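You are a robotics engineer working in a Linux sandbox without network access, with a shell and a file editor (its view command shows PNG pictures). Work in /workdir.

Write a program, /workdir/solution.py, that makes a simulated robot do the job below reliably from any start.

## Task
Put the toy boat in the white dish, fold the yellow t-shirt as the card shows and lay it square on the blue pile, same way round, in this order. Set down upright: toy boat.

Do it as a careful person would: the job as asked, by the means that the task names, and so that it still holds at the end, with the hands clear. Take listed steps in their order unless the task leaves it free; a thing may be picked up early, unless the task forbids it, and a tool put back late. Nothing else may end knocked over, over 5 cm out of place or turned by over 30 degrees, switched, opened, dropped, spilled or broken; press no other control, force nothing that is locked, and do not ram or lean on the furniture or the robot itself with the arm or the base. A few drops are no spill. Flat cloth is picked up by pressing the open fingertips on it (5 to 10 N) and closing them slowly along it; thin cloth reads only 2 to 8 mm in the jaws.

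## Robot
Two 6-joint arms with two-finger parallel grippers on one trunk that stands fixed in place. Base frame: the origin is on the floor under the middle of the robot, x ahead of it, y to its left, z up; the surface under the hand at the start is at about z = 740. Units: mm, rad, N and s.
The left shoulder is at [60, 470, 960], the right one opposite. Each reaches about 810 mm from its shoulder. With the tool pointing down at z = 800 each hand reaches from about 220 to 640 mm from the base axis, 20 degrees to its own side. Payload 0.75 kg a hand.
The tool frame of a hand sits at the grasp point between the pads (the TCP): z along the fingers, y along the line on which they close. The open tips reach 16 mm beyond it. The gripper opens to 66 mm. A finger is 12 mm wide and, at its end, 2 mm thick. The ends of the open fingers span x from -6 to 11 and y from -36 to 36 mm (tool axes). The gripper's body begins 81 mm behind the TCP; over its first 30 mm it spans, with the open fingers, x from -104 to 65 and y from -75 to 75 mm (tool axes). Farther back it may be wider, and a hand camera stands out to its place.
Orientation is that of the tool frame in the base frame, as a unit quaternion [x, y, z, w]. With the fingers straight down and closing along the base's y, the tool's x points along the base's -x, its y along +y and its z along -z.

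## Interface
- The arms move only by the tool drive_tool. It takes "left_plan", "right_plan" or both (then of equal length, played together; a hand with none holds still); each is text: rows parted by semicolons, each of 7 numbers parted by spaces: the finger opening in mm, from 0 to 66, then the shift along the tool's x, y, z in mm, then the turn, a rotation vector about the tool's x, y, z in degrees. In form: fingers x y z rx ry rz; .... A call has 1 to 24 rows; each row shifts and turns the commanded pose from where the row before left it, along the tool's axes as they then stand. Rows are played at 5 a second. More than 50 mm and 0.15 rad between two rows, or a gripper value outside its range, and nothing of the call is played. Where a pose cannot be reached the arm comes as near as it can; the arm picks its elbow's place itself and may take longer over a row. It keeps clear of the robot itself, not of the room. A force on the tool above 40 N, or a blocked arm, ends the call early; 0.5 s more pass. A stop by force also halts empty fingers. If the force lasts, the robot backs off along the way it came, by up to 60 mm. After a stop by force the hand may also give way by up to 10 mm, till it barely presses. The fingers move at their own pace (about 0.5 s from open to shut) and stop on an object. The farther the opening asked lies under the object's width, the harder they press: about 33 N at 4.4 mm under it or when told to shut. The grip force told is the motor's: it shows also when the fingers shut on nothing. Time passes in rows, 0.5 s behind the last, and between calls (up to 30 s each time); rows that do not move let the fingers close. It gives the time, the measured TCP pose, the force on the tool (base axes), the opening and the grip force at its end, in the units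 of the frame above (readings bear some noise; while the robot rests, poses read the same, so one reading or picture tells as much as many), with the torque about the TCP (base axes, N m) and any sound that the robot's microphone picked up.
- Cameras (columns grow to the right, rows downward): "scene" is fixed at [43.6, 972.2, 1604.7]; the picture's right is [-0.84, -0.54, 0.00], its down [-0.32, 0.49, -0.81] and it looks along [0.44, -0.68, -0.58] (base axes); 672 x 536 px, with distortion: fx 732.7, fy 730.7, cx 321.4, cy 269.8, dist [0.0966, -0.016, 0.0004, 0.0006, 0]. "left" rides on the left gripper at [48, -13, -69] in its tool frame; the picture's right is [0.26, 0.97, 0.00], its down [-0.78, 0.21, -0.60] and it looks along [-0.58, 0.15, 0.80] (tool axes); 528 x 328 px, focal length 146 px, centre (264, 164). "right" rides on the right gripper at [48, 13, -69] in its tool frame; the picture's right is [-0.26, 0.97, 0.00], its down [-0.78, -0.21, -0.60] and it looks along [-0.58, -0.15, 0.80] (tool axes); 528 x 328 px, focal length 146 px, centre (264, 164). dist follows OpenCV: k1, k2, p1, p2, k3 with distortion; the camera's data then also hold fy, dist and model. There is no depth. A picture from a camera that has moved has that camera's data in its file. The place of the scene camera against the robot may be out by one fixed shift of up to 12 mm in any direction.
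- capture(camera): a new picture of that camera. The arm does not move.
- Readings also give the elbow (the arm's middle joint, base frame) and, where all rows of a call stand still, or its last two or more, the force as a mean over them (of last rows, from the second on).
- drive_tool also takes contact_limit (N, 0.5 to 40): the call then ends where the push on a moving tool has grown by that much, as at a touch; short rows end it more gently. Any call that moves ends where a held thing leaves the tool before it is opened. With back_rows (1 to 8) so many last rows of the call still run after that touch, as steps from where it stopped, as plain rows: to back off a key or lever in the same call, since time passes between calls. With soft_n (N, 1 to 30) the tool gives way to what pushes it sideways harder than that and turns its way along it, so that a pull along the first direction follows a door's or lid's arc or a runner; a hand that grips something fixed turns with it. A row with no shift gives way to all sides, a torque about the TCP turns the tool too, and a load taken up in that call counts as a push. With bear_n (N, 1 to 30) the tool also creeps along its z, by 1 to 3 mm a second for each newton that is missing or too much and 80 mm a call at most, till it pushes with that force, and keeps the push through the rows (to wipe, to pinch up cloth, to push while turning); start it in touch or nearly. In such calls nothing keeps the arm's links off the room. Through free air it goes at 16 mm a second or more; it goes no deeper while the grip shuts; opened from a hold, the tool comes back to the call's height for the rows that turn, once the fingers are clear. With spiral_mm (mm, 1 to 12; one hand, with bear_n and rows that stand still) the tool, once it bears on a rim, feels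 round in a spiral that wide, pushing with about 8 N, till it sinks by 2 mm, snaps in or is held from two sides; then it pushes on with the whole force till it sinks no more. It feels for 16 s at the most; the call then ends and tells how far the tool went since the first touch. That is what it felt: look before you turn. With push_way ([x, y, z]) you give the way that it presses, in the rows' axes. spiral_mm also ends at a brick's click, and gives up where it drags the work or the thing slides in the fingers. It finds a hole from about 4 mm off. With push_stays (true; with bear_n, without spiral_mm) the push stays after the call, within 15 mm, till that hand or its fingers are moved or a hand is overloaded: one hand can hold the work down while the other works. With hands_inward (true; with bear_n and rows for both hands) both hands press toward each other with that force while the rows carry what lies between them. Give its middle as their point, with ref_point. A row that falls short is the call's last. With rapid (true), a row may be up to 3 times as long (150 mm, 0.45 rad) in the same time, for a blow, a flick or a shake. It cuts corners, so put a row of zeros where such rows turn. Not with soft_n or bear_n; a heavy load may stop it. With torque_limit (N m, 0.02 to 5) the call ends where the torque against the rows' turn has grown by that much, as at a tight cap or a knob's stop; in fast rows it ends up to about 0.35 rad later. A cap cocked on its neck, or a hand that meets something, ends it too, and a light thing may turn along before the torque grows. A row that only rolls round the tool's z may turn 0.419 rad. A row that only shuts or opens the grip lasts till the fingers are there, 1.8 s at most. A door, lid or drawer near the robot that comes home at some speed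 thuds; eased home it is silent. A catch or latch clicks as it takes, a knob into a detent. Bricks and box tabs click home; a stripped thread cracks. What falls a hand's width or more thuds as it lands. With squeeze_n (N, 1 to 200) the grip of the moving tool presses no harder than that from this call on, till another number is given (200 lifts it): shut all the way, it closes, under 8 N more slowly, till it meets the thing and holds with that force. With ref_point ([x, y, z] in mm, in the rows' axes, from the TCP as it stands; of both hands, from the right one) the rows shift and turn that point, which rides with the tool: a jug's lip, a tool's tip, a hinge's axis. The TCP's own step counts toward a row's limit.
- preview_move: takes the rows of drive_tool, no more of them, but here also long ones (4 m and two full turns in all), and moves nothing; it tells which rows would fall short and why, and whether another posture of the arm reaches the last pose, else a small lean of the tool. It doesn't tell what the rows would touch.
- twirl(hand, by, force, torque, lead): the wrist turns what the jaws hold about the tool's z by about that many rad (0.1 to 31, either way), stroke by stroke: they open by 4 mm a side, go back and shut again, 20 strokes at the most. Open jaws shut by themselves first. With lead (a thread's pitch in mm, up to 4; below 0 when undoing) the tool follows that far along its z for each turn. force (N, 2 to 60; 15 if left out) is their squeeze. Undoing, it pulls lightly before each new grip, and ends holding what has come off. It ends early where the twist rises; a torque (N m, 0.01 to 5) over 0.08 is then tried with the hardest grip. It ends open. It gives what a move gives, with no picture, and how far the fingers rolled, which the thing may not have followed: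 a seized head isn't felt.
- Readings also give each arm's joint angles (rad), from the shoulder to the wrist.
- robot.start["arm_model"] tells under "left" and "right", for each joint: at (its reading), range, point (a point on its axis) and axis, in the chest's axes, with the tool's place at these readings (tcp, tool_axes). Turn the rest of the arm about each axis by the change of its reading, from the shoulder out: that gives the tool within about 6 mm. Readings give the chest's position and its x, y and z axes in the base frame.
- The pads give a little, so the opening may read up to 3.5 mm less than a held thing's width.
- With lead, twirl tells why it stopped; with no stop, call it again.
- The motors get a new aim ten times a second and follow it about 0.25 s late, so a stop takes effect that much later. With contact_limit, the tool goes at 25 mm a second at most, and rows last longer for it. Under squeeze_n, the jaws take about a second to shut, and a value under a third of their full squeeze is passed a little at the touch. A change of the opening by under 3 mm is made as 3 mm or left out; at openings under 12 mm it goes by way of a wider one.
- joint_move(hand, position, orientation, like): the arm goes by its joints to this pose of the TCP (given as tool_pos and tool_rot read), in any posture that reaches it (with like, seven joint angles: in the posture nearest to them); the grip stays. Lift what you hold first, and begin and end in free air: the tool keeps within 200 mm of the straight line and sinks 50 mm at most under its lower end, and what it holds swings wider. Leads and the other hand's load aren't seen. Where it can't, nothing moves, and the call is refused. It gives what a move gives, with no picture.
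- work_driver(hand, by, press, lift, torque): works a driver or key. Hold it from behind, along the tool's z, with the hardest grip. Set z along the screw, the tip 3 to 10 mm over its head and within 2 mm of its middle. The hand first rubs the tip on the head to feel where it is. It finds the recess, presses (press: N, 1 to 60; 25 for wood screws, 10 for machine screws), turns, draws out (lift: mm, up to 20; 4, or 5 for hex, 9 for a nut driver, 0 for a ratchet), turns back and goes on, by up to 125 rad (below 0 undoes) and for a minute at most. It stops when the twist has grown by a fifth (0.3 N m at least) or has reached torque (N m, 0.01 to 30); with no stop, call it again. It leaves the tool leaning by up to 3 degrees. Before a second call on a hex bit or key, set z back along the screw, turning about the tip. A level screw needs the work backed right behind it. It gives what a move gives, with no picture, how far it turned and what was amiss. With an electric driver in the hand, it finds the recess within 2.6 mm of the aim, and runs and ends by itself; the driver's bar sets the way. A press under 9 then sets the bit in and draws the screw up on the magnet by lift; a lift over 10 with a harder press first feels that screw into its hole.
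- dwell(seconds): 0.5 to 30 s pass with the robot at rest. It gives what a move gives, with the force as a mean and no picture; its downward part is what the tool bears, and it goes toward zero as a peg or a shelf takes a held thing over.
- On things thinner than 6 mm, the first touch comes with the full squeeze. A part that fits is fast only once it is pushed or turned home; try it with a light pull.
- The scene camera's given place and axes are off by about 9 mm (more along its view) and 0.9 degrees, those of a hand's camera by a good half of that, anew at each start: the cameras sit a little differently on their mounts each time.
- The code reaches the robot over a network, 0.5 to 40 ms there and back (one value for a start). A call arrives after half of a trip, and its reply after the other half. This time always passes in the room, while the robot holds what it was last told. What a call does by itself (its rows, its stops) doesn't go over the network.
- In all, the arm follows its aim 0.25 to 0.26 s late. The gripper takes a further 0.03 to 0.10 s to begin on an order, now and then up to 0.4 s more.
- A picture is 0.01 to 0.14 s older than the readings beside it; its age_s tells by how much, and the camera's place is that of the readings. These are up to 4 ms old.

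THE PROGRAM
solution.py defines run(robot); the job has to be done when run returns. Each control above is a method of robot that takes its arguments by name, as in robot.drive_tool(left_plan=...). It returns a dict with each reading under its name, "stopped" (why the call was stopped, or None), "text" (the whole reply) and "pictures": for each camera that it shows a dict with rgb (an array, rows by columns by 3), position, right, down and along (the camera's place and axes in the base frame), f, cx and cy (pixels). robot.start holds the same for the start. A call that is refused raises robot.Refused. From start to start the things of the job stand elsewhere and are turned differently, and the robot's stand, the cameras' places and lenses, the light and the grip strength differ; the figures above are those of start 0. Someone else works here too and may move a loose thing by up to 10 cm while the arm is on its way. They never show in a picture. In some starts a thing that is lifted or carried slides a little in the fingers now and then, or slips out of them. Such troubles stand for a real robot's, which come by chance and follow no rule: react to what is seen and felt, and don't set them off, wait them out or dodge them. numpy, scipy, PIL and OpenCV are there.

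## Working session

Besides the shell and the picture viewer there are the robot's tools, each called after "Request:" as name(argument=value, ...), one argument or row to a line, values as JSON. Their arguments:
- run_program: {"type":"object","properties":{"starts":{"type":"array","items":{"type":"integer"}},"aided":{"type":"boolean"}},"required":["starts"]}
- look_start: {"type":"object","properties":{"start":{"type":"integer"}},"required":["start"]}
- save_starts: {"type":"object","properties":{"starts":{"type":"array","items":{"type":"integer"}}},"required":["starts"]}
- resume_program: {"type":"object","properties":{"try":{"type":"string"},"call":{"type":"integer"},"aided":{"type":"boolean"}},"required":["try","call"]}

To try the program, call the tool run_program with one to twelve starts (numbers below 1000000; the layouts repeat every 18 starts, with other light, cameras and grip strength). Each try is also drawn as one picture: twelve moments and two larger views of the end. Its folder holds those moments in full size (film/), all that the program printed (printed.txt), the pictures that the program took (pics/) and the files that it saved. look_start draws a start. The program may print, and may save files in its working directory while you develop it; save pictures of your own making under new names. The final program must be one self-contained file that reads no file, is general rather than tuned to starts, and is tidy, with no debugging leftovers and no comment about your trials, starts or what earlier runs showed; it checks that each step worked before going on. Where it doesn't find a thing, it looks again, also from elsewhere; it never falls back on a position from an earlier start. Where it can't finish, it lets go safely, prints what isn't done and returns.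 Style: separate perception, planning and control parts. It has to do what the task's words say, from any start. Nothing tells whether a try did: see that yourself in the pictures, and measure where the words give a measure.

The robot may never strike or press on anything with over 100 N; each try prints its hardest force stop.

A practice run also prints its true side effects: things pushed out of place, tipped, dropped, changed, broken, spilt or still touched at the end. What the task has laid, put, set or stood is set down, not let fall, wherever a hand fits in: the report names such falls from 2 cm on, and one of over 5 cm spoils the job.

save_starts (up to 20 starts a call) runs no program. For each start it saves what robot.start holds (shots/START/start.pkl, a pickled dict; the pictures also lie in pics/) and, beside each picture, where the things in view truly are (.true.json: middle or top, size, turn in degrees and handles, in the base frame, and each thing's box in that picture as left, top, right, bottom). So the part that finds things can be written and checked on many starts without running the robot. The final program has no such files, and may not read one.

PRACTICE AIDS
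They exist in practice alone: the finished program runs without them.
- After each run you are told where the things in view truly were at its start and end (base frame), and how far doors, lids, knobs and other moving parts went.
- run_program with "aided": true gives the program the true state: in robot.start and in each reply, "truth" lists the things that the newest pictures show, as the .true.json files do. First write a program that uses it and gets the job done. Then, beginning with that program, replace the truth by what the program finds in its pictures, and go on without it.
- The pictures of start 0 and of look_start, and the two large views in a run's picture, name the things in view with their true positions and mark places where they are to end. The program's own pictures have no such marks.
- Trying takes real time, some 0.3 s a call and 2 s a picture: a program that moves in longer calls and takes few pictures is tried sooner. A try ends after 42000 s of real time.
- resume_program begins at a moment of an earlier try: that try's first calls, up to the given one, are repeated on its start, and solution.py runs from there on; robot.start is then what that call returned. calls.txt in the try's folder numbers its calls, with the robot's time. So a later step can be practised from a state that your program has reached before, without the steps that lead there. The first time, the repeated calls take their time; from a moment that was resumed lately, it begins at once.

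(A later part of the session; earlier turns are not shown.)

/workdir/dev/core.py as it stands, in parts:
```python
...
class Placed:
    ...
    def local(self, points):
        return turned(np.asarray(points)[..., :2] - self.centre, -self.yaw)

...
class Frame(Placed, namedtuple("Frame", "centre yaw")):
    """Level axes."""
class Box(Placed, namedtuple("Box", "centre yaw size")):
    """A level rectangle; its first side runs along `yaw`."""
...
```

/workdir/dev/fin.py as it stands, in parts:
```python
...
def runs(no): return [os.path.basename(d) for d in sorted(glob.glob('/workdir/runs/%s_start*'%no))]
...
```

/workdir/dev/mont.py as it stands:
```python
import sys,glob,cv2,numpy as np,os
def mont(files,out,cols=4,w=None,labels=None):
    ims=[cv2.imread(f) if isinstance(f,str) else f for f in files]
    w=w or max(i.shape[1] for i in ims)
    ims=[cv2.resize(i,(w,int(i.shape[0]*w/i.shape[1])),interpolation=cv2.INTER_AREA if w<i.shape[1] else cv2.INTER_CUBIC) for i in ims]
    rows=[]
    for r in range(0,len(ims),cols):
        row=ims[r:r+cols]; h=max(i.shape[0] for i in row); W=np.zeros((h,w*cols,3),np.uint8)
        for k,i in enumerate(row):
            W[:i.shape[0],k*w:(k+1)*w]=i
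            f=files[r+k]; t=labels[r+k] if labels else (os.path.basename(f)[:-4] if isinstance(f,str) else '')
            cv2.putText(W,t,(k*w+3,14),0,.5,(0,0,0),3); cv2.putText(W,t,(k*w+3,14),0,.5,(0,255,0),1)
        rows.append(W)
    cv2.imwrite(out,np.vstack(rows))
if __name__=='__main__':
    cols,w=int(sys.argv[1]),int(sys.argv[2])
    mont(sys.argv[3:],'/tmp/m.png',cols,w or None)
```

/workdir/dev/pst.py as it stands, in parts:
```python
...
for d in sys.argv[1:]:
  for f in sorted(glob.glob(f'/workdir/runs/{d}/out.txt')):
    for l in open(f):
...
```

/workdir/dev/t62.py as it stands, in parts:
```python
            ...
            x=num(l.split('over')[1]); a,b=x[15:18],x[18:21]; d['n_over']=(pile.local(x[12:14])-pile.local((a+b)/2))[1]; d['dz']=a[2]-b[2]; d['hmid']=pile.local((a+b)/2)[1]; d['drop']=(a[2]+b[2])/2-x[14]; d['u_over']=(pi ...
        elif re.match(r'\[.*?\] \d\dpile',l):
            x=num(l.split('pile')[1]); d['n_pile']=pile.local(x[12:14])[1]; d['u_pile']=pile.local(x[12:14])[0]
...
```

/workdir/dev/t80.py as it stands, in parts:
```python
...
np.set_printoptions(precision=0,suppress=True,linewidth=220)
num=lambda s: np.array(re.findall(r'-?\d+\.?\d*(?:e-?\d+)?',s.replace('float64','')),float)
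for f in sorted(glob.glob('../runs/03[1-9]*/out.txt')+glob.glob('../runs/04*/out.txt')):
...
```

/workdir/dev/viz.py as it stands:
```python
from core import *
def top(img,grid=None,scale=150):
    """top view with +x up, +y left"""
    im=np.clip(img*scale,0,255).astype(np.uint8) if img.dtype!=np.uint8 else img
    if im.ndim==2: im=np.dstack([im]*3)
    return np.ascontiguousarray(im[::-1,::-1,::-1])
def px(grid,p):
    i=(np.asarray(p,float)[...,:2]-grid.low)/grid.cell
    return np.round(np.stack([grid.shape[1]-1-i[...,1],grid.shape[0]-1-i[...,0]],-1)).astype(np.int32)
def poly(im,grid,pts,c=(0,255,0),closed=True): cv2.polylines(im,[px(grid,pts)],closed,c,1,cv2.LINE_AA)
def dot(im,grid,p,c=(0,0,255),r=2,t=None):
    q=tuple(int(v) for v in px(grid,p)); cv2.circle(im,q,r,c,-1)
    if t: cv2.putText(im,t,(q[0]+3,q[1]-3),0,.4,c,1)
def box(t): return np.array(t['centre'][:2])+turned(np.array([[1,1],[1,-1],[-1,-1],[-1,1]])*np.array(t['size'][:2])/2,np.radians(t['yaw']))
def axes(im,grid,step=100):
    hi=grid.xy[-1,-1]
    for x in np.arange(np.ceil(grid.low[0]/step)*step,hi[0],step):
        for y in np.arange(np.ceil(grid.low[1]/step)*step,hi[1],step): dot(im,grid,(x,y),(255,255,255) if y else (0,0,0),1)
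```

```bash
cd /workdir/dev; cat exp.py; cat w.sh o.sh; ls -t *.py | head -20; cat e33.py; ls ../runs/036_start126 | head -30; tail -60 ../runs/040_start148/solution.py 2>/dev/null; cat t14.py
```

```text
import sys; sys.path.insert(0,'/workdir/dev')
from harness import *
from core import *
from viz import *
import traceback,core
class _Room:
    def __new__(c,*a): return Room(*(a[:3]+a[-1:]))
class _U(pickle.Unpickler):
    def find_class(s,m,n): return _Room if n=='Room' else super().find_class(m,n)
def unp(f): return _U(open(f,'rb')).load()
WORK=Grid((120,-460),(720,480),1.25)
def overview(B,R,tag,c=-140,z=745):
    S=[]
    for x in (250,490):
        S+=B.look({'left':np.array([x,c+150,z]),'right':np.array([x,c-150,z])},400,0.0)
    save(B,R,tag,S,z); return S
def save(B,R,tag,S,z=745):
    m,q=mosaic(S,WORK,z); im=top(m,scale=170); axes(im,WORK); t=R.truth.get('yellow t-shirt')
    if t:
        for i,p in enumerate(t['own_corners']): dot(im,WORK,p,t=str(i))
        dot(im,WORK,t['neck'],t='n')
    cv2.imwrite(f'm_{tag}.png',im)
    slim=[]
    for s in S:
        import copy; s=copy.copy(s); s.colour=s.colour.astype(np.float16); s.free=s.free.astype(np.float16); slim.append(s)
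    pickle.dump((slim,t,B.room),open(f's_{tag}.pkl','wb'))
    R.say(tag,{k:v for k,v in (t or {}).items() if k not in('box','name','corners')})
def scene(R,tag):
    p=R.capture(camera='scene')['pictures']['scene']; cv2.imwrite(f'v_{tag}.png',np.asarray(p['rgb'])[...,::-1])
def prefix(robot,boat=True):
    R=Spy(robot); B=Bench(R); S=B.survey(); pickle.dump(B.dump+(R.truth,),open('survey.pkl','wb')); R.say('surveyed')
    pickle.dump((B.eyes.errors,B.eyes.free,B.eyes.tint,B.room),open('bench.pkl','wb'))
    if boat:
        try: BoatJob(B,S).run()
        except Exception: traceback.print_exc(file=sys.stdout)
        R.say('boat done',R.truth.get('toy boat'))
    return R,B,S
def keys(R):
    t=R.truth['yellow t-shirt']; return np.array(t['own_corners']),np.array(t['neck']),np.array(t['centre'])

def resumed(robot,src):
    R=Spy(robot); R.start=R.dwell(seconds=0.5); B=Bench(R)
    E,free,tint,B.room=unp(f'/workdir/runs/{src}/bench.pkl'); pickle.dump((E,free,tint,B.room),open('bench.pkl','wb'))
    B.arms.set_offsets({h:E[h][:6] for h in HANDS}); ey=Eyes.__new__(Eyes); ey.arms,ey.errors,ey.free,ey.tint=B.arms,E,free,tint; B.eyes=ey
    R.capture(camera='left'); R.capture(camera='right')
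    return R,B,ClothHands(B)
def two(x,y,s,z): return {'left':np.array([x,y+s/2,z],float),'right':np.array([x,y-s/2,z],float)}
def arc(C,ends,height,step=22,n=6,zend=752):
    t=C.tips(); L=[]
    for a in np.linspace(0,np.pi,n+1)[1:]:
        L.append(C.leg({h:at_height(t[h][:2]+(ends[h][:2]-t[h][:2])*(1-np.cos(a))/2,745+(zend-745)*min(1,2*a/np.pi)+(height[h] if isinstance(height,dict) else height)*np.sin(a)) for h in ends},step))
    return L
def near(B,R,tag,p=(400,-150),hand='right'):
    S=B.look({hand:np.array([p[0]-110,p[1],745.])},400,0.0)+B.look({hand:np.array([p[0]+110,p[1],745.])},400,0.0); save(B,R,tag,S); return S
def ymask(S,grid=WORK,z=748):
    m,q=mosaic(S,grid,z); return ndimage.binary_fill_holes(largest(grid.closed(grid.opened(is_yellow(m)&(q>0),3),4)))
def one(B,R,tag,p,d=330,hand='right',z=748):
    S=B.look({hand:at_height(p,745.)},d,0.0); save(B,R,tag,S,z); return S
V=lambda *a: np.array(a,float)
RUN=int(os.getcwd().split('/')[-1].split('_')[0]) if '_start' in os.getcwd() else 0
def show(R,tag,cl,S,B,marks=(),lines=()):
    G=Grid((120,-520),(720,420),1.5) if 'pile' not in tag and len(tag)!=2 else Grid(B.room.pile.centre-(160,250),B.room.pile.centre+(160,250),0.8); m,q=mosaic(S,G,cl.z if hasattr(cl,'z') else 750); im=top(m,scale=170); axes(im,G); t=R.truth.get('yellow t-shirt')
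    if t:
        for i,p in enumerate(t['own_corners']): dot(im,G,p,t=str(i))
        dot(im,G,t['neck'],t='n')
    for p in marks: dot(im,G,p,(255,0,0),3)
    for L in lines:
        for p in L: dot(im,G,p,(0,150,0),1)
    cv2.imwrite(f'm_{tag}.png',im); import copy; slim=[]
    for s in S:
        s=copy.copy(s); s.colour=s.colour.astype(np.float16); s.free=s.free.astype(np.float16); slim.append(s)
    pickle.dump((slim,t,B.room),open(f's_{tag}.pkl','wb'))
    R.say(tag,*[(t or {}).get(k) for k in('own_corners','neck','top_z')])
def load(f):
    S,t,room=unp(f'/workdir/runs/{f}.pkl')
    for s in S: s.colour=s.colour.astype(np.float32); s.free=s.free.astype(np.float32)
    return S,t,room

def hook(R,B):
    n=[0]
    def sh(tag,cl,marks=(),lines=()):
        n[0]+=1; show(R,f'{n[0]:02d}{tag}',cl,cl.shots,B,marks,lines)
    def sc(tag):
        n[0]+=1; scene(R,f'{n[0]:02d}{tag}'); t=R.truth.get('yellow t-shirt') or {}
        R.say(tag,t.get('own_corners'),t.get('neck'),*[B.arms.tip(h) for h in HANDS],list(B.arms.opening.values()))
    def hs(tag):
        S=[B.eyes.shoot(h) for h in HANDS]; pickle.dump((S,R.truth.get('yellow t-shirt'),B.room),open(f'h_{tag}.pkl','wb'))
    DBG.show=sh; DBG.scene=sc; DBG.R=R; DBG.hands=hs
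def stereo(R,B,tag='st'):
    p=B.room.pile; S=[]
    for u,v,dyaw in ((-70,60,0),(-70,-60,0),(0,0,0),(-110,0,0)):
        S+=B.look({'left':at_height(p.world((u,v)),800.)},290,p.yaw+dyaw)
    show(R,tag,None,S,B); R.say('pile',R.truth.get('folded blue t-shirt'))

def whole(robot,attempts=1,variant=None,stop=None,force=(),real=1e9):
    R=Spy(robot); R.limit=real; n=[0]
    def judge(share,flaw):
        n[0]+=1; R.say('JUDGE',n[0],round(share,2),flaw)
        if n[0]>=attempts: core.PATIENCE_S=1.
        return 9. if n[0]==1 and R.no in force else share
    DBG.judge=judge; DBG.R=R; DBG.variant=R.no%3 if variant is None else variant; DBG.lift_first=R.no%2
    def surveyed():
        B=DBG.bench; hook(R,B); pickle.dump((B.eyes.errors,B.eyes.free,B.eyes.tint,B.room),open('bench.pkl','wb')); R.say('surveyed',B.room.pile,R.truth.get('folded blue t-shirt'))
    DBG.surveyed=surveyed; DBG.trace=lambda: traceback.print_exc(file=sys.stdout)
    if stop: core.fold_and_stack=stop
    try: core.run(R)
    except Exception: traceback.print_exc(file=sys.stdout)
    try:
        B=DBG.bench
        if not stop: stereo(R,B); B.withdraw()
    except Exception: traceback.print_exc(file=sys.stdout)
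    R.say('end',R.truth.get('toy boat'))

def letgo(K,pile):
    hands,arms=K.hands,K.arms; g=dict(arms.goal)
    def at(u,z): return {h:moved(g[h],at_height(turned((u,0),pile.yaw),z)) for h in HANDS}
    room=min(tip_of(g[h])[0] for h in HANDS)-212
    if DBG.variant==1: arms.move(Leg(grips=dict.fromkeys(HANDS,24.)),Leg(),Leg(at(-14,6),step=15),Leg(at(-min(45,room),9),step=15))
    else: arms.move(Leg(grips=dict.fromkeys(HANDS,24.)),Leg(),Leg(at(-20,2),dict.fromkeys(HANDS,60.),step=10),Leg(at(-min(30,room),10),step=10))
    hands.release(opening=arms.grip['left'])
def after(K):
    B,arms,R=K.bench,K.arms,DBG.R; p=B.room.pile; ax=tool_axes(p.yaw)
    P=lambda u,v,z: {'left':tip_pose(at_height(p.world((u,v)),PILE_TOP+z),ax)}
    stereo(R,B,'sa')
    B.travel(P(0,40,80),{'left':40.})
    for u in (10,-35,-80):
        for v in (40,-40):
            arms.move(Leg(P(u,v,60)),Leg(P(u,v,8),step=20),Leg()); print('pat',p.local(arms.tip('left'))-(u,v),arms.tip('left')[2]-PILE_TOP,arms.force['left'])
            arms.move(Leg(P(u,v,60),step=30))
    stereo(R,B,'sb')
    B.travel(P(-20,35,80),{'left':50.})
    for v in (38,-38):
        end=max(-122,214-p.centre[0]+10)
        arms.move(Leg(P(-45,v,60)),Leg(P(-45,v,25),step=20),Leg(P(end,v,25),step=12),Leg()); print('stroke',p.local(arms.tip('left')),arms.tip('left')[2]-PILE_TOP)
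        arms.move(Leg(P(end,v,65),step=30))
    stereo(R,B,'sc')
DBG.letgo=letgo; DBG.after=after

def trial(K,c):
    DBG.ahead=(0,-0.4,0.3)[DBG.R.no%3]
    if getattr(K,'tried',0) or not DBG.trial or c is None: return
    K.tried=1; v=K.bench.room.pile.local(c)[1]; print('TRIAL',v,DBG.ahead); K.draw_collar(c,-np.copysign(21,v)); return True
def _round(S):
    S.n=getattr(S,'n',0)+1
    if S.n>DBG.rounds: raise Trouble('dev round limit')
DBG.neaten=trial; DBG.trial=False; DBG.round=_round; DBG.rounds=99
def states(pat=''):
    import glob,re
    for f in sorted(glob.glob('/workdir/dev/st/*.pkl')):
        k=os.path.basename(f)[:-4].replace('+','/')
        if re.search(pat,k): yield k,unp(f)

def revive(robot,src):
    import fin
    R=Spy(robot); R.start=R.dwell(seconds=0.5); B=Bench(R)
    for h in HANDS:
        m=B.arms.capture(h).mount; fin.MOUNT[h]=(m.p,m.R.T)
    r=fin.Run(src,'true.pkl'); B.room=r.room; B.eyes=r.eyes; B.eyes.arms=B.arms; B.arms.set_offsets({h:B.eyes.errors[h][:6] for h in HANDS})
    hook(R,B); DBG.bench=B
    return R,B,ClothHands(B),r
def watch(R,B):
    """pictures from all cameras at each laying stage"""
    n=[0]
    def stage(tag):
        n[0]+=1
        for h in HANDS: cv2.imwrite(f'c_{n[0]:02d}{tag}_{h}.png',B.arms.capture(h).rgb[...,::-1])
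        DBG.scene(tag); t=R.truth['yellow t-shirt']; p=B.room.pile
        P=np.array([*t['own_corners'],t['neck'],*[B.arms.tip(h) for h in HANDS]]); print('   loc',np.round(np.column_stack([p.local(P),P[:,2]-PILE_TOP])).astype(int).tolist(),[(round(np.degrees(yaw_of(B.arms.pose(h).R)-p.yaw)),np.round(turned(B.arms.pose(h).R[:2,2],-p.yaw),2).tolist()) for h in HANDS])
    DBG.stage=stage
DBG.stage=lambda tag: None
f=$(ls -d /workdir/runs/$1*)/out.txt
grep -v '^\[.*\(lay\|ov\|hang\|free\) ' $f | cut -c1-280; grep -o '\(lay\|ov\|hang\|free\) .*' $f | grep -o '\[[0-9., ]*\]$' | tr '\n' ' '
#!/bin/bash
for d in "$@"; do echo "== $d"; sed 's/array//g; s/np.float64//g; s/[()]//g; s/  */ /g' /workdir/runs/$d/out.txt | cut -c1-${W:-230} | grep -v "${X:-^boat\|^grip\|^down}"; done
t96.py
t95.py
t94.py
t93.py
t92.py
t91.py
t90.py
t89.py
final.py
core.py
t88.py
t87.py
t86.py
t85.py
t84.py
t83.py
fin.py
exp.py
t82.py
t81.py
from ed import *
sub('p47_shirt.py','''def slopes(function):''','''def find_neckline(shots, pile, z):
    """The middle of the dark, arched seam round the collar's front, on a shirt that lies on the pile; or None."""
    grid = Grid.around(pile.world((60, 0)), 140, 1.5)
    picture, quality = mosaic(shots, grid, z)
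    shade, cloth = shade_of(picture), grid.depth(is_yellow(picture) & (quality > 0)) > 4
    if not cloth.any():
        return None
    groove = cv2.GaussianBlur(shade, None, 2.6) - cv2.GaussianBlur(shade, None, 1.0)
    groove = np.tanh(groove / (3 * np.median(np.abs(groove[cloth])) + 1e-6)) * cloth
    stencil, angles = Grid.around((0, 0), 90, grid.cell), np.linspace(-1.35, 1.35, 60)
    best, best_match = None, 0.5
    for turn, depth, half_width in itertools.product(np.arange(-0.24, 0.25, 0.06), range(34, 59, 6), range(52, 65, 4)):
        arch = turned(np.column_stack([depth * (1 - np.cos(angles)), half_width * np.sin(angles)]), pile.yaw + turn)
        line = np.exp(-(cKDTree(traced(arch, 1.0)).query(stencil.xy, distance_upper_bound=5)[0] / 1.5) ** 2)
        match = cv2.filter2D(groove, -1, line / line.sum(), borderType=cv2.BORDER_CONSTANT)
        if match.max() > best_match:
            best, best_match = grid.xy.reshape(-1, 2)[match.argmax()] + arch.mean(axis=0), match.max()
    return best


def shade_of(picture):
    return np.log(np.maximum(picture[..., :2].mean(axis=2), 0.02))


def slopes(function):''',
'''np.log(np.maximum(picture[..., :2].mean(axis=2), 0.02))
        self.emblem''','''shade_of(picture)
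        self.emblem''')
between('p55_clothplan.py','def flaws(','def plan_flat_lay','''def worst_flaw(cloth, neckline, pile):
    """What is least neat about a shirt on the pile: (its share of what the task allows, what it is)."""
    package = folded_box(cloth.mask, pile.yaw)
    target = Box(pile.world((3, 0)), pile.yaw, pile.size + ROUNDED_EDGE)
    edges = target.distance(along_sides(package, 0).mean(axis=0))
    sides = cloth.depth(target.world([(u, side * target.size[1] / 2) for u in range(-70, 61, 10) for side in (1, -1)]))
    front_up = neckline is not None and len(cloth.emblem) > 20 and package.local(cloth.emblem)[:, 0].mean() < 0
    flaws = [(np.abs(package.size - target.size).max() / NEAT_EDGE, "it is not the size of the others"),
             (np.abs(np.append(edges, sides)).max() / NEAT_EDGE, "its edges are not on the pile's"),
             (abs(package.yaw - pile.yaw) / NEAT_TURN, "it doesn't lie square on the pile"),
             (package.distance(cloth.points).max() / NEAT_OVERHANG, "something sticks out"),
             (abs(package.local(neckline)[1]) / NEAT_EDGE if front_up else np.inf, "its collar doesn't show in the middle")]
    print('  size', package.size - target.size, 'edges', edges, 'sides', sides.min(), sides.max(), 'neck', neckline is not None and package.local(neckline), np.array([f[0] * 100 for f in flaws]))  #DBG
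    return max(flaws)


''')
sub('p55_clothplan.py','SEAM_ALLOWANCE = 6.0\n','''ROUNDED_EDGE = np.array([5.0, 12.0])
NEAT_EDGE, NEAT_OVERHANG, NEAT_TURN = 25.0, 15.0, 0.16
''','FOLD_AT = 219.0','FOLD_AT = 229.0','collar = 36 +','collar = 39 +',', 99) - 22)',', 99) - 25)',
'''def laying_paths(grips):
    """For each hand, the (u, v, height) on the pile that lay the hanging package down taut, collar first.

    `grips` tells how far from the collar, and how far to the left of its middle, each hand holds it.
    The fingers open on the way to the last point.
    """
''','''def laying_paths(frame, package, grasps):
    """For each hand, the (u, v, height) on the pile that lay the hanging package down taut, collar first."""
    grips = {hand: (frame.local(grasp.point)[0] - 3, package.local(grasp.point)[1] - 4 * MIRROR[hand])
             for hand, grasp in grasps.items()}
''',', (last, v, 20), (last - 16, v, 22)])',', (last, v, 20)])')
sub('p50_plan.py','''def off_the_things(''','''def eased(room, hand, grasp, way):
    """The grasp, moved a little in a direction if that gives the hand a much better pose."""
    best, best_cost = grasp, np.inf
    for by in range(0, 49, 12):
        trial = grasp._replace(point=grasp.point + direction(way) * by)
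        if 0.015 * by < best_cost:
            cost = 0.015 * by + min((cost for cost, _ in pinch_choices(room, hand, trial, TABLE_Z)[2:]), default=np.inf)
            best, best_cost = (trial, cost) if cost < best_cost else (best, best_cost)
    return best


def off_the_things(''')
between('p80_fold.py','''        hands.pinch({hand: Grasp(frame.world(corner)''','''        paths = {hand: hem_path''','''        grasps = {hand: Grasp(frame.world(corner), frame.yaw + np.pi - MIRROR[hand] * 0.6, frame.yaw + MIRROR[hand] * 1.2)
                  for hand, corner in zip(HANDS, (left, right))}
        hands.pinch({hand: eased(self.bench.room, hand, grasp, frame.yaw + np.pi) for hand, grasp in grasps.items()}, 36)
''')
between('p80_fold.py','''        return box, grasps, {hand''','''    def run(self)''','''        return self.frame, box, grasps

''')
sub('p80_fold.py',"The folded shirt's box, which points from the collar to the fold, and the grasps to lift it by.","The shirt's frame, its folded box, which points from the collar to the fold, and the grasps to lift it by.")
sub('p85_stack.py','BOTH_FLAPS = 4.0','BOTH_FLAPS = 5.0')
between('p85_stack.py','    def find_pile','    def push_pile','''    def find_pile(self, covered=False):
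        """Measures the pile from straight above, with the yellow shirt if that covers it."""
        pile = self.bench.room.pile
        for _ in range(3):
            shots = self.view(pile)
            mask = blue_mask(shots, PILE_TOP - 6)
            if covered:
                mask |= yellow_mask(shots, PILE_TOP + 16) & (pile.distance(CLOTH.xy) < 60)
            if CLOTH.area(largest(mask)) < 15000:
                raise Trouble("the pile can't be seen")
            seen, pile = pile, folded_box(largest(mask), pile.yaw)
            print('pile', pile, DBG.R.truth.get('folded blue t-shirt', {}).get('centre'), DBG.R.truth.get('folded blue t-shirt', {}).get('yaw'))  #DBG
            if norm(seen.centre - pile.centre) < 20:
                break
        self.bench.room = self.bench.room._replace(pile=pile)

''')
between('p85_stack.py','    def return_pile','    def clear(','''    def return_pile(self):
        for slack in (15, 30):
            if self.home is not None and abs(self.bench.room.pile.local(self.home.centre)[1]) > slack:
                self.push_pile(self.home)
                self.find_pile(covered=True)

    def take_fold(self, package, grasps):
        """Pinches the fold; a hand that has only the outer layer takes it again, farther in. Gives where they hold it."""
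        hands = self.hands
        for again in (True, True, False):
            hands.pinch(grasps, 60)
            hands.carry(hands.shift(UP * 30, 12))
            print('fold held', self.arms.opening)  #DBG
            thin = [hand for hand in HANDS if self.arms.opening[hand] < BOTH_FLAPS]
            if not (thin and again):
                return grasps
            hands.carry(hands.shift(-UP * 26, 12))
            hands.release(thin, opening=50)
            grasps = {hand: grasp._replace(point=grasp.point + turned((-5, 10 * MIRROR[hand]), package.yaw) * (hand in thin))
                      for hand, grasp in grasps.items()}

    def turn_over(self, frame, package, grasps):
        """Lifts the package by its fold, and lays it collar first so that its underside comes up."""
        hands = self.hands
        self.fetch_pile(laying_paths(frame, package, grasps))
        pile, paths = self.bench.room.pile, laying_paths(frame, package, self.take_fold(package, grasps))
        (first, _, height), span = (paths["left"][0] + paths["right"][0]) / 2, (paths["left"] - paths["right"])[0, 1]
        hands.carry(hands.pair(package, 0, span, TABLE_Z + height - 45, 22), hands.pair(package, -30, span, PILE_TOP + height, 22))
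        print('hanging', self.arms.opening)  #DBG
        hands.carry(hands.pair(pile, first, span, PILE_TOP + height + 25, 34),
                    hands.leg({hand: over_pile(pile, paths[hand][0]) for hand in HANDS}, 12))
        trim = hands.true_up()
        DBG.scene('over')  #DBG
        for k, (step, share) in enumerate(((12, 1.0), (22, 0.7), (22, 0.3), (14, 0.0)), 1):
            hands.carry(hands.leg({hand: over_pile(pile, paths[hand][k]) + share * trim[hand] for hand in HANDS}, step))
            print('  lay', *[self.arms.tip(h) - over_pile(pile, paths[h][k]) for h in HANDS])  #DBG
        self.arms.settle(HANDS, 5.0, 1)
        print('laid', *[(self.arms.tip(h) - hands.tips[h], self.arms.opening[h]) for h in HANDS])  #DBG
        hands.release(opening=24, away=dict.fromkeys(HANDS, turned((-14, 0), pile.yaw)))

    def inspect(self):
        pile = self.bench.room.pile
        shots = self.view(pile)
        cloth = Cloth(shots, self.bench.room, PILE_TOP + 16)
        DBG.show('pile', cloth, [], [traced(np.vstack([b.corners(), b.corners()[:1]])) for b in (pile,)])  #DBG
        return worst_flaw(cloth, find_neckline(shots[-1:], pile, PILE_TOP + 16), pile)

''')
sub('p85_stack.py',', so that it falls open, and puts the pile back.',', so that it falls open.','''        self.find_pile()
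        self.return_pile()
''','''        self.find_pile()
''')
between('p85_stack.py','ATTEMPTS = 4',None,'''PATIENCE_S = 1700.0


def fold_and_stack(bench, boat_job):
    """Spreads, folds and stacks the shirt. Starts over until it is neat, at first with a margin for what isn't seen."""
    hands = ClothHands(bench)
    stacker = Stacker(bench, hands)
    try:
        while True:
            try:
                frame = Spreader(bench, hands).run()
                boat_job.run()
                stacker.turn_over(*Folder(bench, hands, frame).run())
                share, flaw = stacker.inspect()
            except Mishap as mishap:
                share, flaw = np.inf, str(mishap)
                hands.put_down()
            share = DBG.judge(share, flaw)  #DBG
            if share <= np.interp(bench.arms.time / PATIENCE_S, [0.4, 1.0], [0.72, 1.0]):
                return
            if bench.arms.time > PATIENCE_S:
                raise Trouble(flaw)
            print("Folding the shirt again:", flaw)
            stacker.clear()
    finally:
        hands.put_down()
        stacker.return_pile()


def run(robot):
    bench = Bench(robot)
    DBG.bench = bench  #DBG
    undone = "the toy boat is not in the dish and the t-shirt is not folded"
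    try:
        boat_job = BoatJob(bench, bench.survey())
        DBG.surveyed()  #DBG
        boat_job.run()
        undone = "the t-shirt does not lie neatly on the pile"
        fold_and_stack(bench, boat_job)
        undone = "the toy boat has not stayed in the dish"
        boat_job.check()
        print("Done.")
    except (Trouble, robot.Refused) as trouble:
        print(f"Not done: {undone} ({trouble}).")
        DBG.trace()  #DBG
    bench.withdraw()
''')
sub('p60_job.py','''    def run(self):
        for _ in range(10):''','''    def check(self):
        self.locate_dish()
        if self.bench.room.dish.distance(self.locate_boat().centre) > 0:
            raise Trouble("it is seen beside it")

    def run(self):
        for _ in range(10):''')
sub('p55_clothplan.py','''    touch = -way * (pile.size[1] / 2 + 11)''','''    touch = -way * (place.size[1] / 2 + 11)''')
bench.pkl
calls.log
calls.txt
film
film.png
m_01tips.png
m_03hem.png
m_05flat.png
m_06fold.png
m_07fold.png
m_08fold.png
m_09fold.png
m_11package.png
m_13pile.png
m_14pile.png
m_15pile.png
m_17tips.png
m_19tips.png
m_21hem.png
m_23flat.png
m_24fold.png
m_25fold.png
m_26fold.png
m_27fold.png
m_29package.png
m_31pile.png
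m_32pile.png
m_st.png
out.txt
pics
import sys; sys.path.insert(0,'/workdir/dev')
from exp import *
import fin
def run(robot):
    R,B,C,r=revive(robot,'037_start148')
    try:
        cl=Cloth(r.shots([f for f in r.F if fin.num(f) in (198,200)]),B.room,TABLE_Z+10); fr=cl.fit(STRIP_OUTLINE,Frame(V(225,-235),0.55)); print(fr,cl.agreement(STRIP_OUTLINE,fr))
        K=Stacker(B,C); K.turn_over(*Folder(B,C,fr).package()); K.inspect(); print(K.neaten()); DBG.scene('end')
    except Exception: traceback.print_exc(file=sys.stdout)
from mock import *
rng=np.random.default_rng(int(sys.argv[1]) if len(sys.argv)>1 else 0)
for s,room in {n%18:r for n,r in sorted(pickle.load(open('rooms2.pkl','rb')).items())}.items():
    R,B,C=bench(room); o=io.StringIO(); err=''; t0=time.time(); DBG.variant=s%3; DBG.lift_first=s%2; DBG.R=R; R.truth={}
    with contextlib.redirect_stdout(o):
        try:
            S=Spreader(B,C); f=S.flat
            hf=Frame(np.array([720.,-150])+rng.normal(0,15,2),np.pi+rng.normal(0,0.2))
            S.lay_flat(plan_hem_grasps(fake(hf.world(SHIRT_FOOTPRINT)),room,hf,True)) if takeable(room,plan_hem_grasps(fake(hf.world(SHIRT_FOOTPRINT)),room,hf,True)) else print('nolay again')
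            f=Frame(f.centre+rng.normal(0,8,2)+(14,-15),f.yaw+rng.normal(0.04,0.03))
            F=Folder(B,C,f)
            def look(outline):
                F.view(90); F.view(340)
                F.cloth=fake(F.frame.world(SHIRT_FOOTPRINT if outline is not STRIP_OUTLINE else [(0,93),(430,73),(430,-70),(0,-93),(100,-115),(150,-93)][:4]))
            F.look=look; F.sides(); F.trim(); F.hem(); f=F.frame
            box=Box(f.world((112,0)),f.yaw,V(222,182)); c=fake(box.corners()); c.shots=[]; C0=core.Cloth; core.Cloth=lambda *a: c
            pk=F.package(); core.Cloth=C0
            K=Stacker(B,C); K.find_pile=lambda covered=0: K.view(B.room.pile); K.turn_over(*pk); K.view(B.room.pile); R.no=s; DBG.close=(np.pi,np.pi/2)[s%2]; DBG.wide=26; DBG.neaten=lambda *a:0; DBG.ahead=0.3; it=iter([25,-25,0,0,0]); K.inspect=lambda: (K.view(B.room.pile),(fake(B.room.pile.world([(112,50),(85,93),(-110,93),(-110,-93),(85,-93),(112,-50)])),B.room.pile.world((95,next(it)))))[1]; core.worst_flaw=lambda *a:(1,''); K.neaten()
            d=B.room.pile.local(K.home.centre)[1] if K.home else 0
            p=B.room.pile; core.yellow_mask=lambda *a,it=iter([CLOTH.fill(p.corners())]): next(it,np.zeros(CLOTH.shape,bool))
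            pp=K.push_pile; ds=[]; K.push_pile=lambda pl:(pp(pl),ds.append(round(K.home.local(pl.centre)[1]))); K.clear(); K.return_pile(); B.withdraw()
            err=' off %.0f %s q5 %.2f'%(d,ds,max(abs(inverse(h,p[h])[5]) for p in R.trace for h in HANDS))+''.join(l for l in o.getvalue().splitlines() if 'again' in l)
        except Exception as e: err=' '.join(l.split(', in ')[-1] for l in traceback.format_exc().splitlines() if ', in ' in l)+repr(e)+o.getvalue()[-200:]
    print(s,f.centre,round(np.degrees(f.yaw)),'t %.0f held %.0f near %.0f'%(R.t,R.held,min([hand_gap(*p.values()) for p in R.trace]+[999])),round(time.time()-t0,1),err)
```

```bash
cd /workdir/dev; W=330 ./o.sh 036_start126 | sed -n '/^hem \[/,/JUDGE/p' | head -50; tail -5 ../runs/036_start126/solution.py
```

```text
hem [411. 53.2] [411.2 -67.2]
 shut 1.8 'left', 7.2, 4.5, [583.1, 26.9, 740. ], [-7.4, -8.9, 8.2], -43, 41 'right', 2.4, 13.5, [641.6, -93.5, 740. ], [-3.1, 0.4, 9.1], 54, 38 
[184 t=218.4 r=1427] hemdown [[317.0, -161.0, 807.0], [347.0, -187.0, 802.0], [364.0, -186.0, 757.0], [332.0, -177.0, 755.0]] [273.0, -214.0, 742.0] [ 285. -130.3 779. ] [ 389. -232.8 786. ] [4.0, 2.4]
package Boxcentre=[ 358.4, -166.2], yaw=0.4769097753638847, size=[210.1, 186.2] -0.6 [[199.5, 60.6], [205.3, -68.9]]
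[193 t=227.1 r=1470] 11package [[266.0, -191.0, 745.0], [310.0, -206.0, 785.0], [364.0, -184.0, 758.0], [332.0, -175.0, 755.0]] [273.0, -214.0, 742.0] 796.0
pile Boxcentre=[348.4, 272.3], yaw=0.22953407655173078, size=[218. , 179.9] [356.0, 272.0, 771.0] -77.0
pushed [ -0. -118.] [-4.6 4.5 -4.1] [-6.3 4.4 2.6]
pile Boxcentre=[373.4, 165.1], yaw=0.2103386457296697, size=[215.9, 177.3] [379.0, 163.0, 771.0] -79.0
 shut 2.1 'left', 8.8, 7.6, [396.5, -65.5, 740. ], [ 1.6, -6.1, 6. ], -63, 31 'right', 8.0, 10.0, [ 467.5, -187.2, 740. ], [1.1, 2.5, 8.2], 117, 14 
fold held {'left': 8.4, 'right': 7.6}
hanging {'left': 8.4, 'right': 7.6}
 true up {'left': [0.6, 2.6, 0.2], 'right': [-3.7, 0.1, -4.2]}
 true up {'left': [ 1. , 2.8, -3.1], 'right': [-4.1, 1. , -0.2]}
 true up {'left': [ 2.1, 1.9, -1.3], 'right': [-3.6, 0.3, -1. ]}
[217 t=260.7 r=1757] over [[512.0, 219.0, 857.0], [522.0, 167.0, 883.0], [526.0, 180.0, 949.0], [519.0, 197.0, 910.0]] [539.0, 198.0, 848.0] [ 514. 266.7 1019. ] [ 537. 130.8 1031.5] [8.4, 7.6]
 lay [5.6 1. 1.3] [-0.2 -2.9 4.7]
 lay [ 5. 2.6 -4.8] [ 0.9 -5.7 2.1]
 lay [ 6.1 4.4 -1.8] [-0.1 -5. 3.3]
 lay [7.8 3.5 2.2] [ 2.6 -5. -4.3]
laid [ 1.4, 0.7, -0.2], 8.4 [-1.3, -2.9, -0. ], 7.6
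[242 t=303.4 r=2256] 13pile [[461.0, 220.0, 791.0], [459.0, 141.0, 789.0], [402.0, 149.0, 791.0], [423.0, 173.0, 788.0]] [488.0, 200.0, 780.0] 813.0
 size [-5.2 -2.9] edges [ 1.8 -1. -4.8 -4.2] sides -9.899107 2.5733807 neck [97.5 10.2] [20.6 23.8 7.4 19.9 45.5]
TRIAL 14.712122602101024 0
 shut 1.3 'left', 0.0, 13.1, [449.8, 133. , 786. ], [-0. , -1.9, 1.9], -78, 0 
 shut 7.1 'left', 4.4, 10.8, [439. , 130.7, 786. ], [ 1.5, -1.3, 2.2], -49, 0 FIRM
[277 t=361.6 r=2940] 14pile [[464.0, 213.0, 789.0], [455.0, 133.0, 789.0], [397.0, 149.0, 792.0], [421.0, 172.0, 788.0]] [491.0, 180.0, 783.0] 812.0
 size [-3. -4.4] edges [-1.6 1.1 -2.9 -4.2] sides -8.648896 -0.7726946 neck [96.8 -1.9] [17.5 20.8 17.4 30.7 18.4]
[277 t=361.6 r=2941] JUDGE 1 0.31 something sticks out
hem [418. 61.3] [412.5 -64.7]
 shut 1.8 'left', 3.2, 29.6, [574.6, 40.1, 740. ], [ -5.8, -10.4, 6.9], -43, 38 'right', 3.2, 23.8, [630.6, -86.8, 740. ], [-4.9, 1.8, 8.8], 54, 34 
[469 t=606.3 r=4653] hemdown [[303.0, -155.0, 795.0], [334.0, -192.0, 806.0], [366.0, -176.0, 765.0], [321.0, -140.0, 753.0]] [259.0, -198.0, 742.0] [ 261.3 -128.9 779.6] [ 371.1 -220.9 786.5] [3.2, 3.2]
package Boxcentre=[ 349.4, -165.8], yaw=0.41065761190594846, size=[211.4, 181.6] -4.4 [[201.2, 48.9], [203.4, -76.2]]
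[478 t=615.4 r=4686] 29package [[303.0, -168.0, 789.0], [328.0, -198.0, 800.0], [369.0, -176.0, 766.0], [322.0, -141.0, 753.0]] [259.0, -199.0, 742.0] 800.0
pile Boxcentre=[348.6, 272.3], yaw=0.2910135957478862, size=[215.1, 177.4] [354.0, 271.0, 771.0] -75.0
pushed [ -0. -146.] [-5.3 5.7 -5.1] [-5.9 5.1 2.5]
pile Boxcentre=[390.4, 139. ], yaw=0.2746158080642771, size=[215.5, 177. ] [395.0, 137.0, 771.0] -76.0
 shut 2.1 'left', 8.0, 27.1, [392.6, -71.6, 740. ], [ 0.2, -7.3, 7.4], -66, 31 'right', 8.4, 19.2, [ 458. , -192.3, 740. ], [-1.3, 1. , 8. ], 114, 17 
fold held {'left': 7.6, 'right': 8.4}
hanging {'left': 7.2, 'right': 8.4}
 true up {'left': [0.5, 3.6, 1.1], 'right': [-4.1, 3.1, 1.6]}
 true up {'left': [ 1.2, 2.4, -4.5], 'right': [-5.5, 1.9, -4.7]}
 true up {'left': [3.9, 1.1, 0.1], 'right': [-3.8, 1.4, -4.8]}
[503 t=650.5 r=4986] over [[518.0, 213.0, 860.0], [537.0, 160.0, 874.0], [519.0, 168.0, 965.0], [531.0, 220.0, 942.0]] [554.0, 202.0, 855.0] [ 526.8 245.2 1022.9] [ 555.9 117.9 1023.3] [7.2, 8.0]
 lay [ 6.2 -1.5 -0.2] [-1.6 -2.8 7.9]
 lay [ 6.2 1.2 -3.8] [ 0.1 -6. 7.6]
 lay [7.2 2.5 0.3] [ 2.6 -2.2 10.2]
 lay [8.5 3.7 3.9] [ 2.7 -2.4 -1.2]
laid [2.1, 0.9, 1. ], 7.6 [ 2.7, -2.4, -1.2], 8.0
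[528 t=697.0 r=5527] 31pile [[467.0, 195.0, 791.0], [464.0, 122.0, 788.0], [387.0, 132.0, 789.0], [396.0, 188.0, 797.0]] [489.0, 185.0, 784.0] 812.0
 size [ -1.7 -12.5] edges [ -1.7 -7.3 -11. 5.3] sides -15.7474 1.8090286 neck [83.7 16.6] [50.1 43.8 25.7 14. 80.3]
import sys; sys.path.insert(0,'/workdir/dev')
from exp import *
def run(robot):
    DBG.rounds=10; DBG.trial=True
    whole(robot,2,force=range(1000),real=9500)
```

```bash
cd /workdir/dev; for v in 034 035 036 037; do echo $v; grep -n "gathered = " src_$v/p85_stack.py; grep -n "end = 2 \*" src_$v/p55_clothplan.py; grep -n "^FOLD_AT" src_$v/p55_clothplan.py; grep -n "def laying_paths" -A12 src_$v/p55_clothplan.py | grep -E "grips =|frame =" ; done
cat > t97.py <<'E'
from fin import *
np.set_printoptions(precision=1,suppress=True,linewidth=220)
N=lambda s:[float(x) for x in re.findall(r'-?\d+\.?\d*(?:e-?\d+)?',s.replace('float64',''))]
rows=[]
for d in runs('035')+runs('036'):
    st={}
    for l in open(f'/workdir/runs/{d}/out.txt'):
        if l.startswith('frame '): n=N(l); st['f']=Frame(np.array(n[:2]),np.radians(n[2]))
        elif 'hemdown' in l: n=N(l.split('hemdown')[1]); st['ends']=st['f'].local(np.array(n[15:21]).reshape(2,3)); st['new']=1
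        elif l.startswith('package '): st['g']=np.array(N(l)[-4:]).reshape(2,2)
        elif l.startswith('pile Box'): n=N(l); st['p']=Box(np.array(n[:2]),n[2],np.array(n[3:5])); st['pt']=Frame(np.array(n[5:7]),np.radians(n[8]+90)) if len(n)>8 else None
        elif l.startswith('fold held'): st['o']=N(l)
        elif re.search(r'\d\dpile ',l) and st.get('new') and st['pt']:
            n=np.array(N(l.split('pile')[1])[:15]).reshape(5,3); st['L']=st['pt'].local(n); st['new']=2
        elif l.startswith('  size') and st.get('new')==2:
            st['new']=0; L=st['L']; lead=st['ends'][1,0]-st['ends'][0,0]
            print(d,'lead %4.0f'%lead,'skew %4.0f'%(st['g'][0,0]-st['g'][1,0]),'open',st['o'],'neck',L[4],'hem',L[3],L[2],'gv %.0f'%st['g'][:,1].mean())
            rows.append([int(d[:3]),lead,st['g'][0,0]-st['g'][1,0],st['o'][0]-st['o'][1],st['g'][:,1].mean(),L[4,1],L[2:4,1].mean()])
X=np.array(rows)
for no in (35,36):
  Y=X[X[:,0]==no]; Y=Y[np.abs(Y[:,5])<70]; print(no,len(Y),Y.mean(0),Y.std(0))
  A=np.column_stack([np.ones(len(Y)),Y[:,1:5]])
  for k in (5,6):
    c=np.linalg.lstsq(A,Y[:,k],rcond=None)[0]; print(np.round(c,2).tolist(),(Y[:,k]-A@c).std())
E
python3 t97.py
```

```text
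034
172:    end = 2 * (FOLD_AT + 16 + 30 * np.cos(yaw - frame.yaw) ** 2) - start
7:FOLD_AT = 216.0
190-    grips = {hand: (frame.local(grasp.point)[0] + 6, package.local(grasp.point)[1] - 4 * MIRROR[hand])
035
172:    end = 2 * (FOLD_AT + 16 + 30 * np.cos(yaw - frame.yaw) ** 2) - start
7:FOLD_AT = 218.0
190-    grips = {hand: (frame.local(grasp.point)[0] + 6, package.local(grasp.point)[1] - 4 * MIRROR[hand])
036
79:                gathered = {hand: np.clip(2.3 * (opening[hand] - opening[other(hand)]), -5, 5) for hand in HANDS}
169:    end = 2 * (FOLD_AT + 16 + 30 * np.cos(yaw - frame.yaw) ** 2) - start
7:FOLD_AT = 218.0
190-    frame = Frame(collar, heading(sum(holds.values()) / 2 - collar))
191-    grips = {hand: frame.local(point) + (6, -4 * MIRROR[hand]) for hand, point in holds.items()}
037
79:                gathered = {hand: np.clip(2.3 * (opening[hand] - opening[other(hand)]), -5, 5) for hand in HANDS}
171:    end = 2 * (FOLD_AT + 16 + 30 * np.cos(yaw - frame.yaw) ** 2) - start
7:FOLD_AT = 218.0
192-    frame = Frame(collar, heading(sum(holds.values()) / 2 - collar))
193-    grips = {hand: frame.local(point) + (6, -4 * MIRROR[hand]) for hand, point in holds.items()}
035_start108 lead   48 skew    5 open [8.4, 8.4] neck [114.3   6.3] hem [53.4 -3.2] [ 15.6 -50.9] gv -20
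035_start108 lead   71 skew    3 open [7.9, 7.5] neck [109.4  21.3] hem [25.5 17.8] [15.5  1.3] gv -18
035_start110 lead   52 skew    2 open [6.5, 7.5] neck [111.1  14.7] hem [65.6 14. ] [-12.6 -46.7] gv -10
035_start110 lead   48 skew   -8 open [6.2, 8.1] neck [109.  -31.4] hem [71.  40.2] [-13.7  -2.4] gv -4
035_start111 lead   12 skew   -4 open [8.5, 8.8] neck [108.7 -17.2] hem [42.   0.5] [  6.  -56.8] gv -4
035_start113 lead   62 skew    3 open [6.8, 7.3] neck [103.3  28.3] hem [ 8.1 56.7] [32.6  6.3] gv -12
035_start115 lead   46 skew   -4 open [8.2, 8.0] neck [120.8  30. ] hem [57.3 -9.9] [12.9  2.3] gv -11
035_start116 lead   52 skew   -1 open [6.4, 7.2] neck [117.4  24.9] hem [65.3  0.6] [ 45.  -43.6] gv -11
035_start117 lead   63 skew   -0 open [6.6, 7.3] neck [112.7  38. ] hem [50.7  8.8] [ 44.9 -52.5] gv -19
035_start117 lead   58 skew   -7 open [7.3, 8.0] neck [111. -24.] hem [35. 45.] [16.  3.] gv -3
035_start118 lead   70 skew    7 open [6.6, 7.7] neck [112.6  28.1] hem [ 31.6 -27.7] [ 22.5 -29.2] gv -14
035_start118 lead   60 skew   -5 open [7.0, 7.5] neck [95.8 14.7] hem [27.   1.5] [ 21.6 -33.6] gv -13
035_start121 lead   51 skew    2 open [6.1, 6.5] neck [118.7  56.3] hem [34.3 38.9] [ 40.5 -32.1] gv -13
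035_start125 lead   56 skew  -24 open [8.4, 6.8] neck [122.4  -2.8] hem [54.2  8.4] [ 54.9 -71.1] gv 4
036_start126 lead   44 skew   -6 open [8.4, 7.6] neck [114.1  15.5] hem [45.1  1.4] [ 19.9 -18.1] gv -4
036_start126 lead   54 skew   -2 open [7.6, 8.4] neck [102.8  23.8] hem [13.3 49.2] [-9.  -2.9] gv -14
036_start127 lead   81 skew    4 open [7.8, 8.1] neck [94.   4.9] hem [-21.   47.1] [-12.   -0.3] gv -17
036_start127 lead   44 skew    4 open [6.7, 7.0] neck [109.3  20.8] hem [ 9.7 36.4] [25.1 -2.1] gv -15
036_start128 lead   55 skew   -2 open [7.8, 8.4] neck [115.3  37.3] hem [40.5 43.8] [60.7 -6.5] gv -9
036_start128 lead   57 skew    3 open [6.5, 7.8] neck [117.8  45.4] hem [42.9 52.8] [ 66.5 -45.5] gv -11
036_start130 lead   -1 skew  -10 open [7.5, 8.8] neck [ 83.9 -47.7] hem [ 7.2 72.5] [-35.7 -13.8] gv -10
036_start131 lead   65 skew   15 open [7.6, 7.3] neck [104.5  -0.9] hem [29.6  5.6] [ 10.2 -48.3] gv -24
036_start131 lead   40 skew   -0 open [6.9, 8.2] neck [112.4  -4.1] hem [49.5 29.6] [4.8 4.3] gv -10
036_start132 lead   61 skew   -5 open [7.6, 7.9] neck [102.8   6.2] hem [10.6 -8.3] [ 3.2 11.3] gv -3
036_start132 lead   40 skew   -6 open [6.5, 7.9] neck [120.3 -14.6] hem [21.3 68.7] [31.7  5.2] gv -6
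036_start133 lead   54 skew    6 open [7.6, 6.4] neck [103.7   2.9] hem [47.1  4.6] [-13. -33.] gv -17
036_start137 lead   64 skew   -6 open [7.4, 8.5] neck [113.2  26. ] hem [54.7 38.9] [ 47.2 -63.4] gv -8
036_start137 lead   48 skew   -8 open [7.4, 7.8] neck [119.  -5.] hem [54. 40.] [ 18. -28.] gv 0
036_start138 lead   35 skew    1 open [7.0, 7.8] neck [109.8   4.4] hem [-19.5  29.8] [ 11.4 -42.2] gv -11
036_start138 lead   24 skew   -6 open [7.3, 8.4] neck [114.2  -8. ] hem [22.7 54.1] [25.5 -5.1] gv -3
036_start140 lead  -27 skew  -12 open [8.0, 7.1] neck [118.3 -22.5] hem [ 54.  -12.7] [-11.1 -19.9] gv -2
036_start140 lead   36 skew  -25 open [7.8, 8.0] neck [119.9 -23. ] hem [51.7  7. ] [ 15.9 -59.2] gv 6
036_start141 lead   49 skew    5 open [6.8, 7.8] neck [112.4   7.2] hem [ 26.9 -14.1] [  1.1 -47.5] gv -9
036_start141 lead   56 skew    9 open [7.1, 8.4] neck [103.3  -1. ] hem [29.1  7.3] [16.  10.2] gv -15
036_start142 lead   23 skew   -3 open [7.6, 7.2] neck [100.5  12.3] hem [45.4 14.1] [ -2.8 -31.9] gv -8
036_start142 lead   34 skew  -12 open [7.2, 7.6] neck [114.6 -18.1] hem [46.1 48. ] [22.5 -5.2] gv -3
35 14 [ 35.   53.5  -2.4  -0.4 -10.5  13.4  -7.7] [ 0.  13.7  7.5  0.8  6.5 23.9 20.7]
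[-11.52, 0.34, 1.11, 10.33, -1.32] 16.35291366165676
[-15.98, 0.64, 1.51, -4.21, 2.32] 17.759432996365625
36 22 [36.  42.5 -2.5 -0.5 -8.7  2.8  3.9] [ 0.  22.7  8.3  0.8  6.6 20.7 19. ]
[0.74, 0.45, 1.52, 1.76, 1.43] 15.677415786096017
[-21.42, -0.04, -1.49, -13.3, -1.95] 15.314707570466807
```

```bash
cd /workdir/dev; cat ../runs/041_start166/printed.txt; python3 fin.py table 041_start166 60 540
```

```text
Folding the shirt again: the cloth is out of reach
Folding the shirt again: its edges are not on the pile's
Folding the shirt again: something sticks out
Not done: the t-shirt does not lie neatly on the pile (its collar doesn't show in the middle).
```

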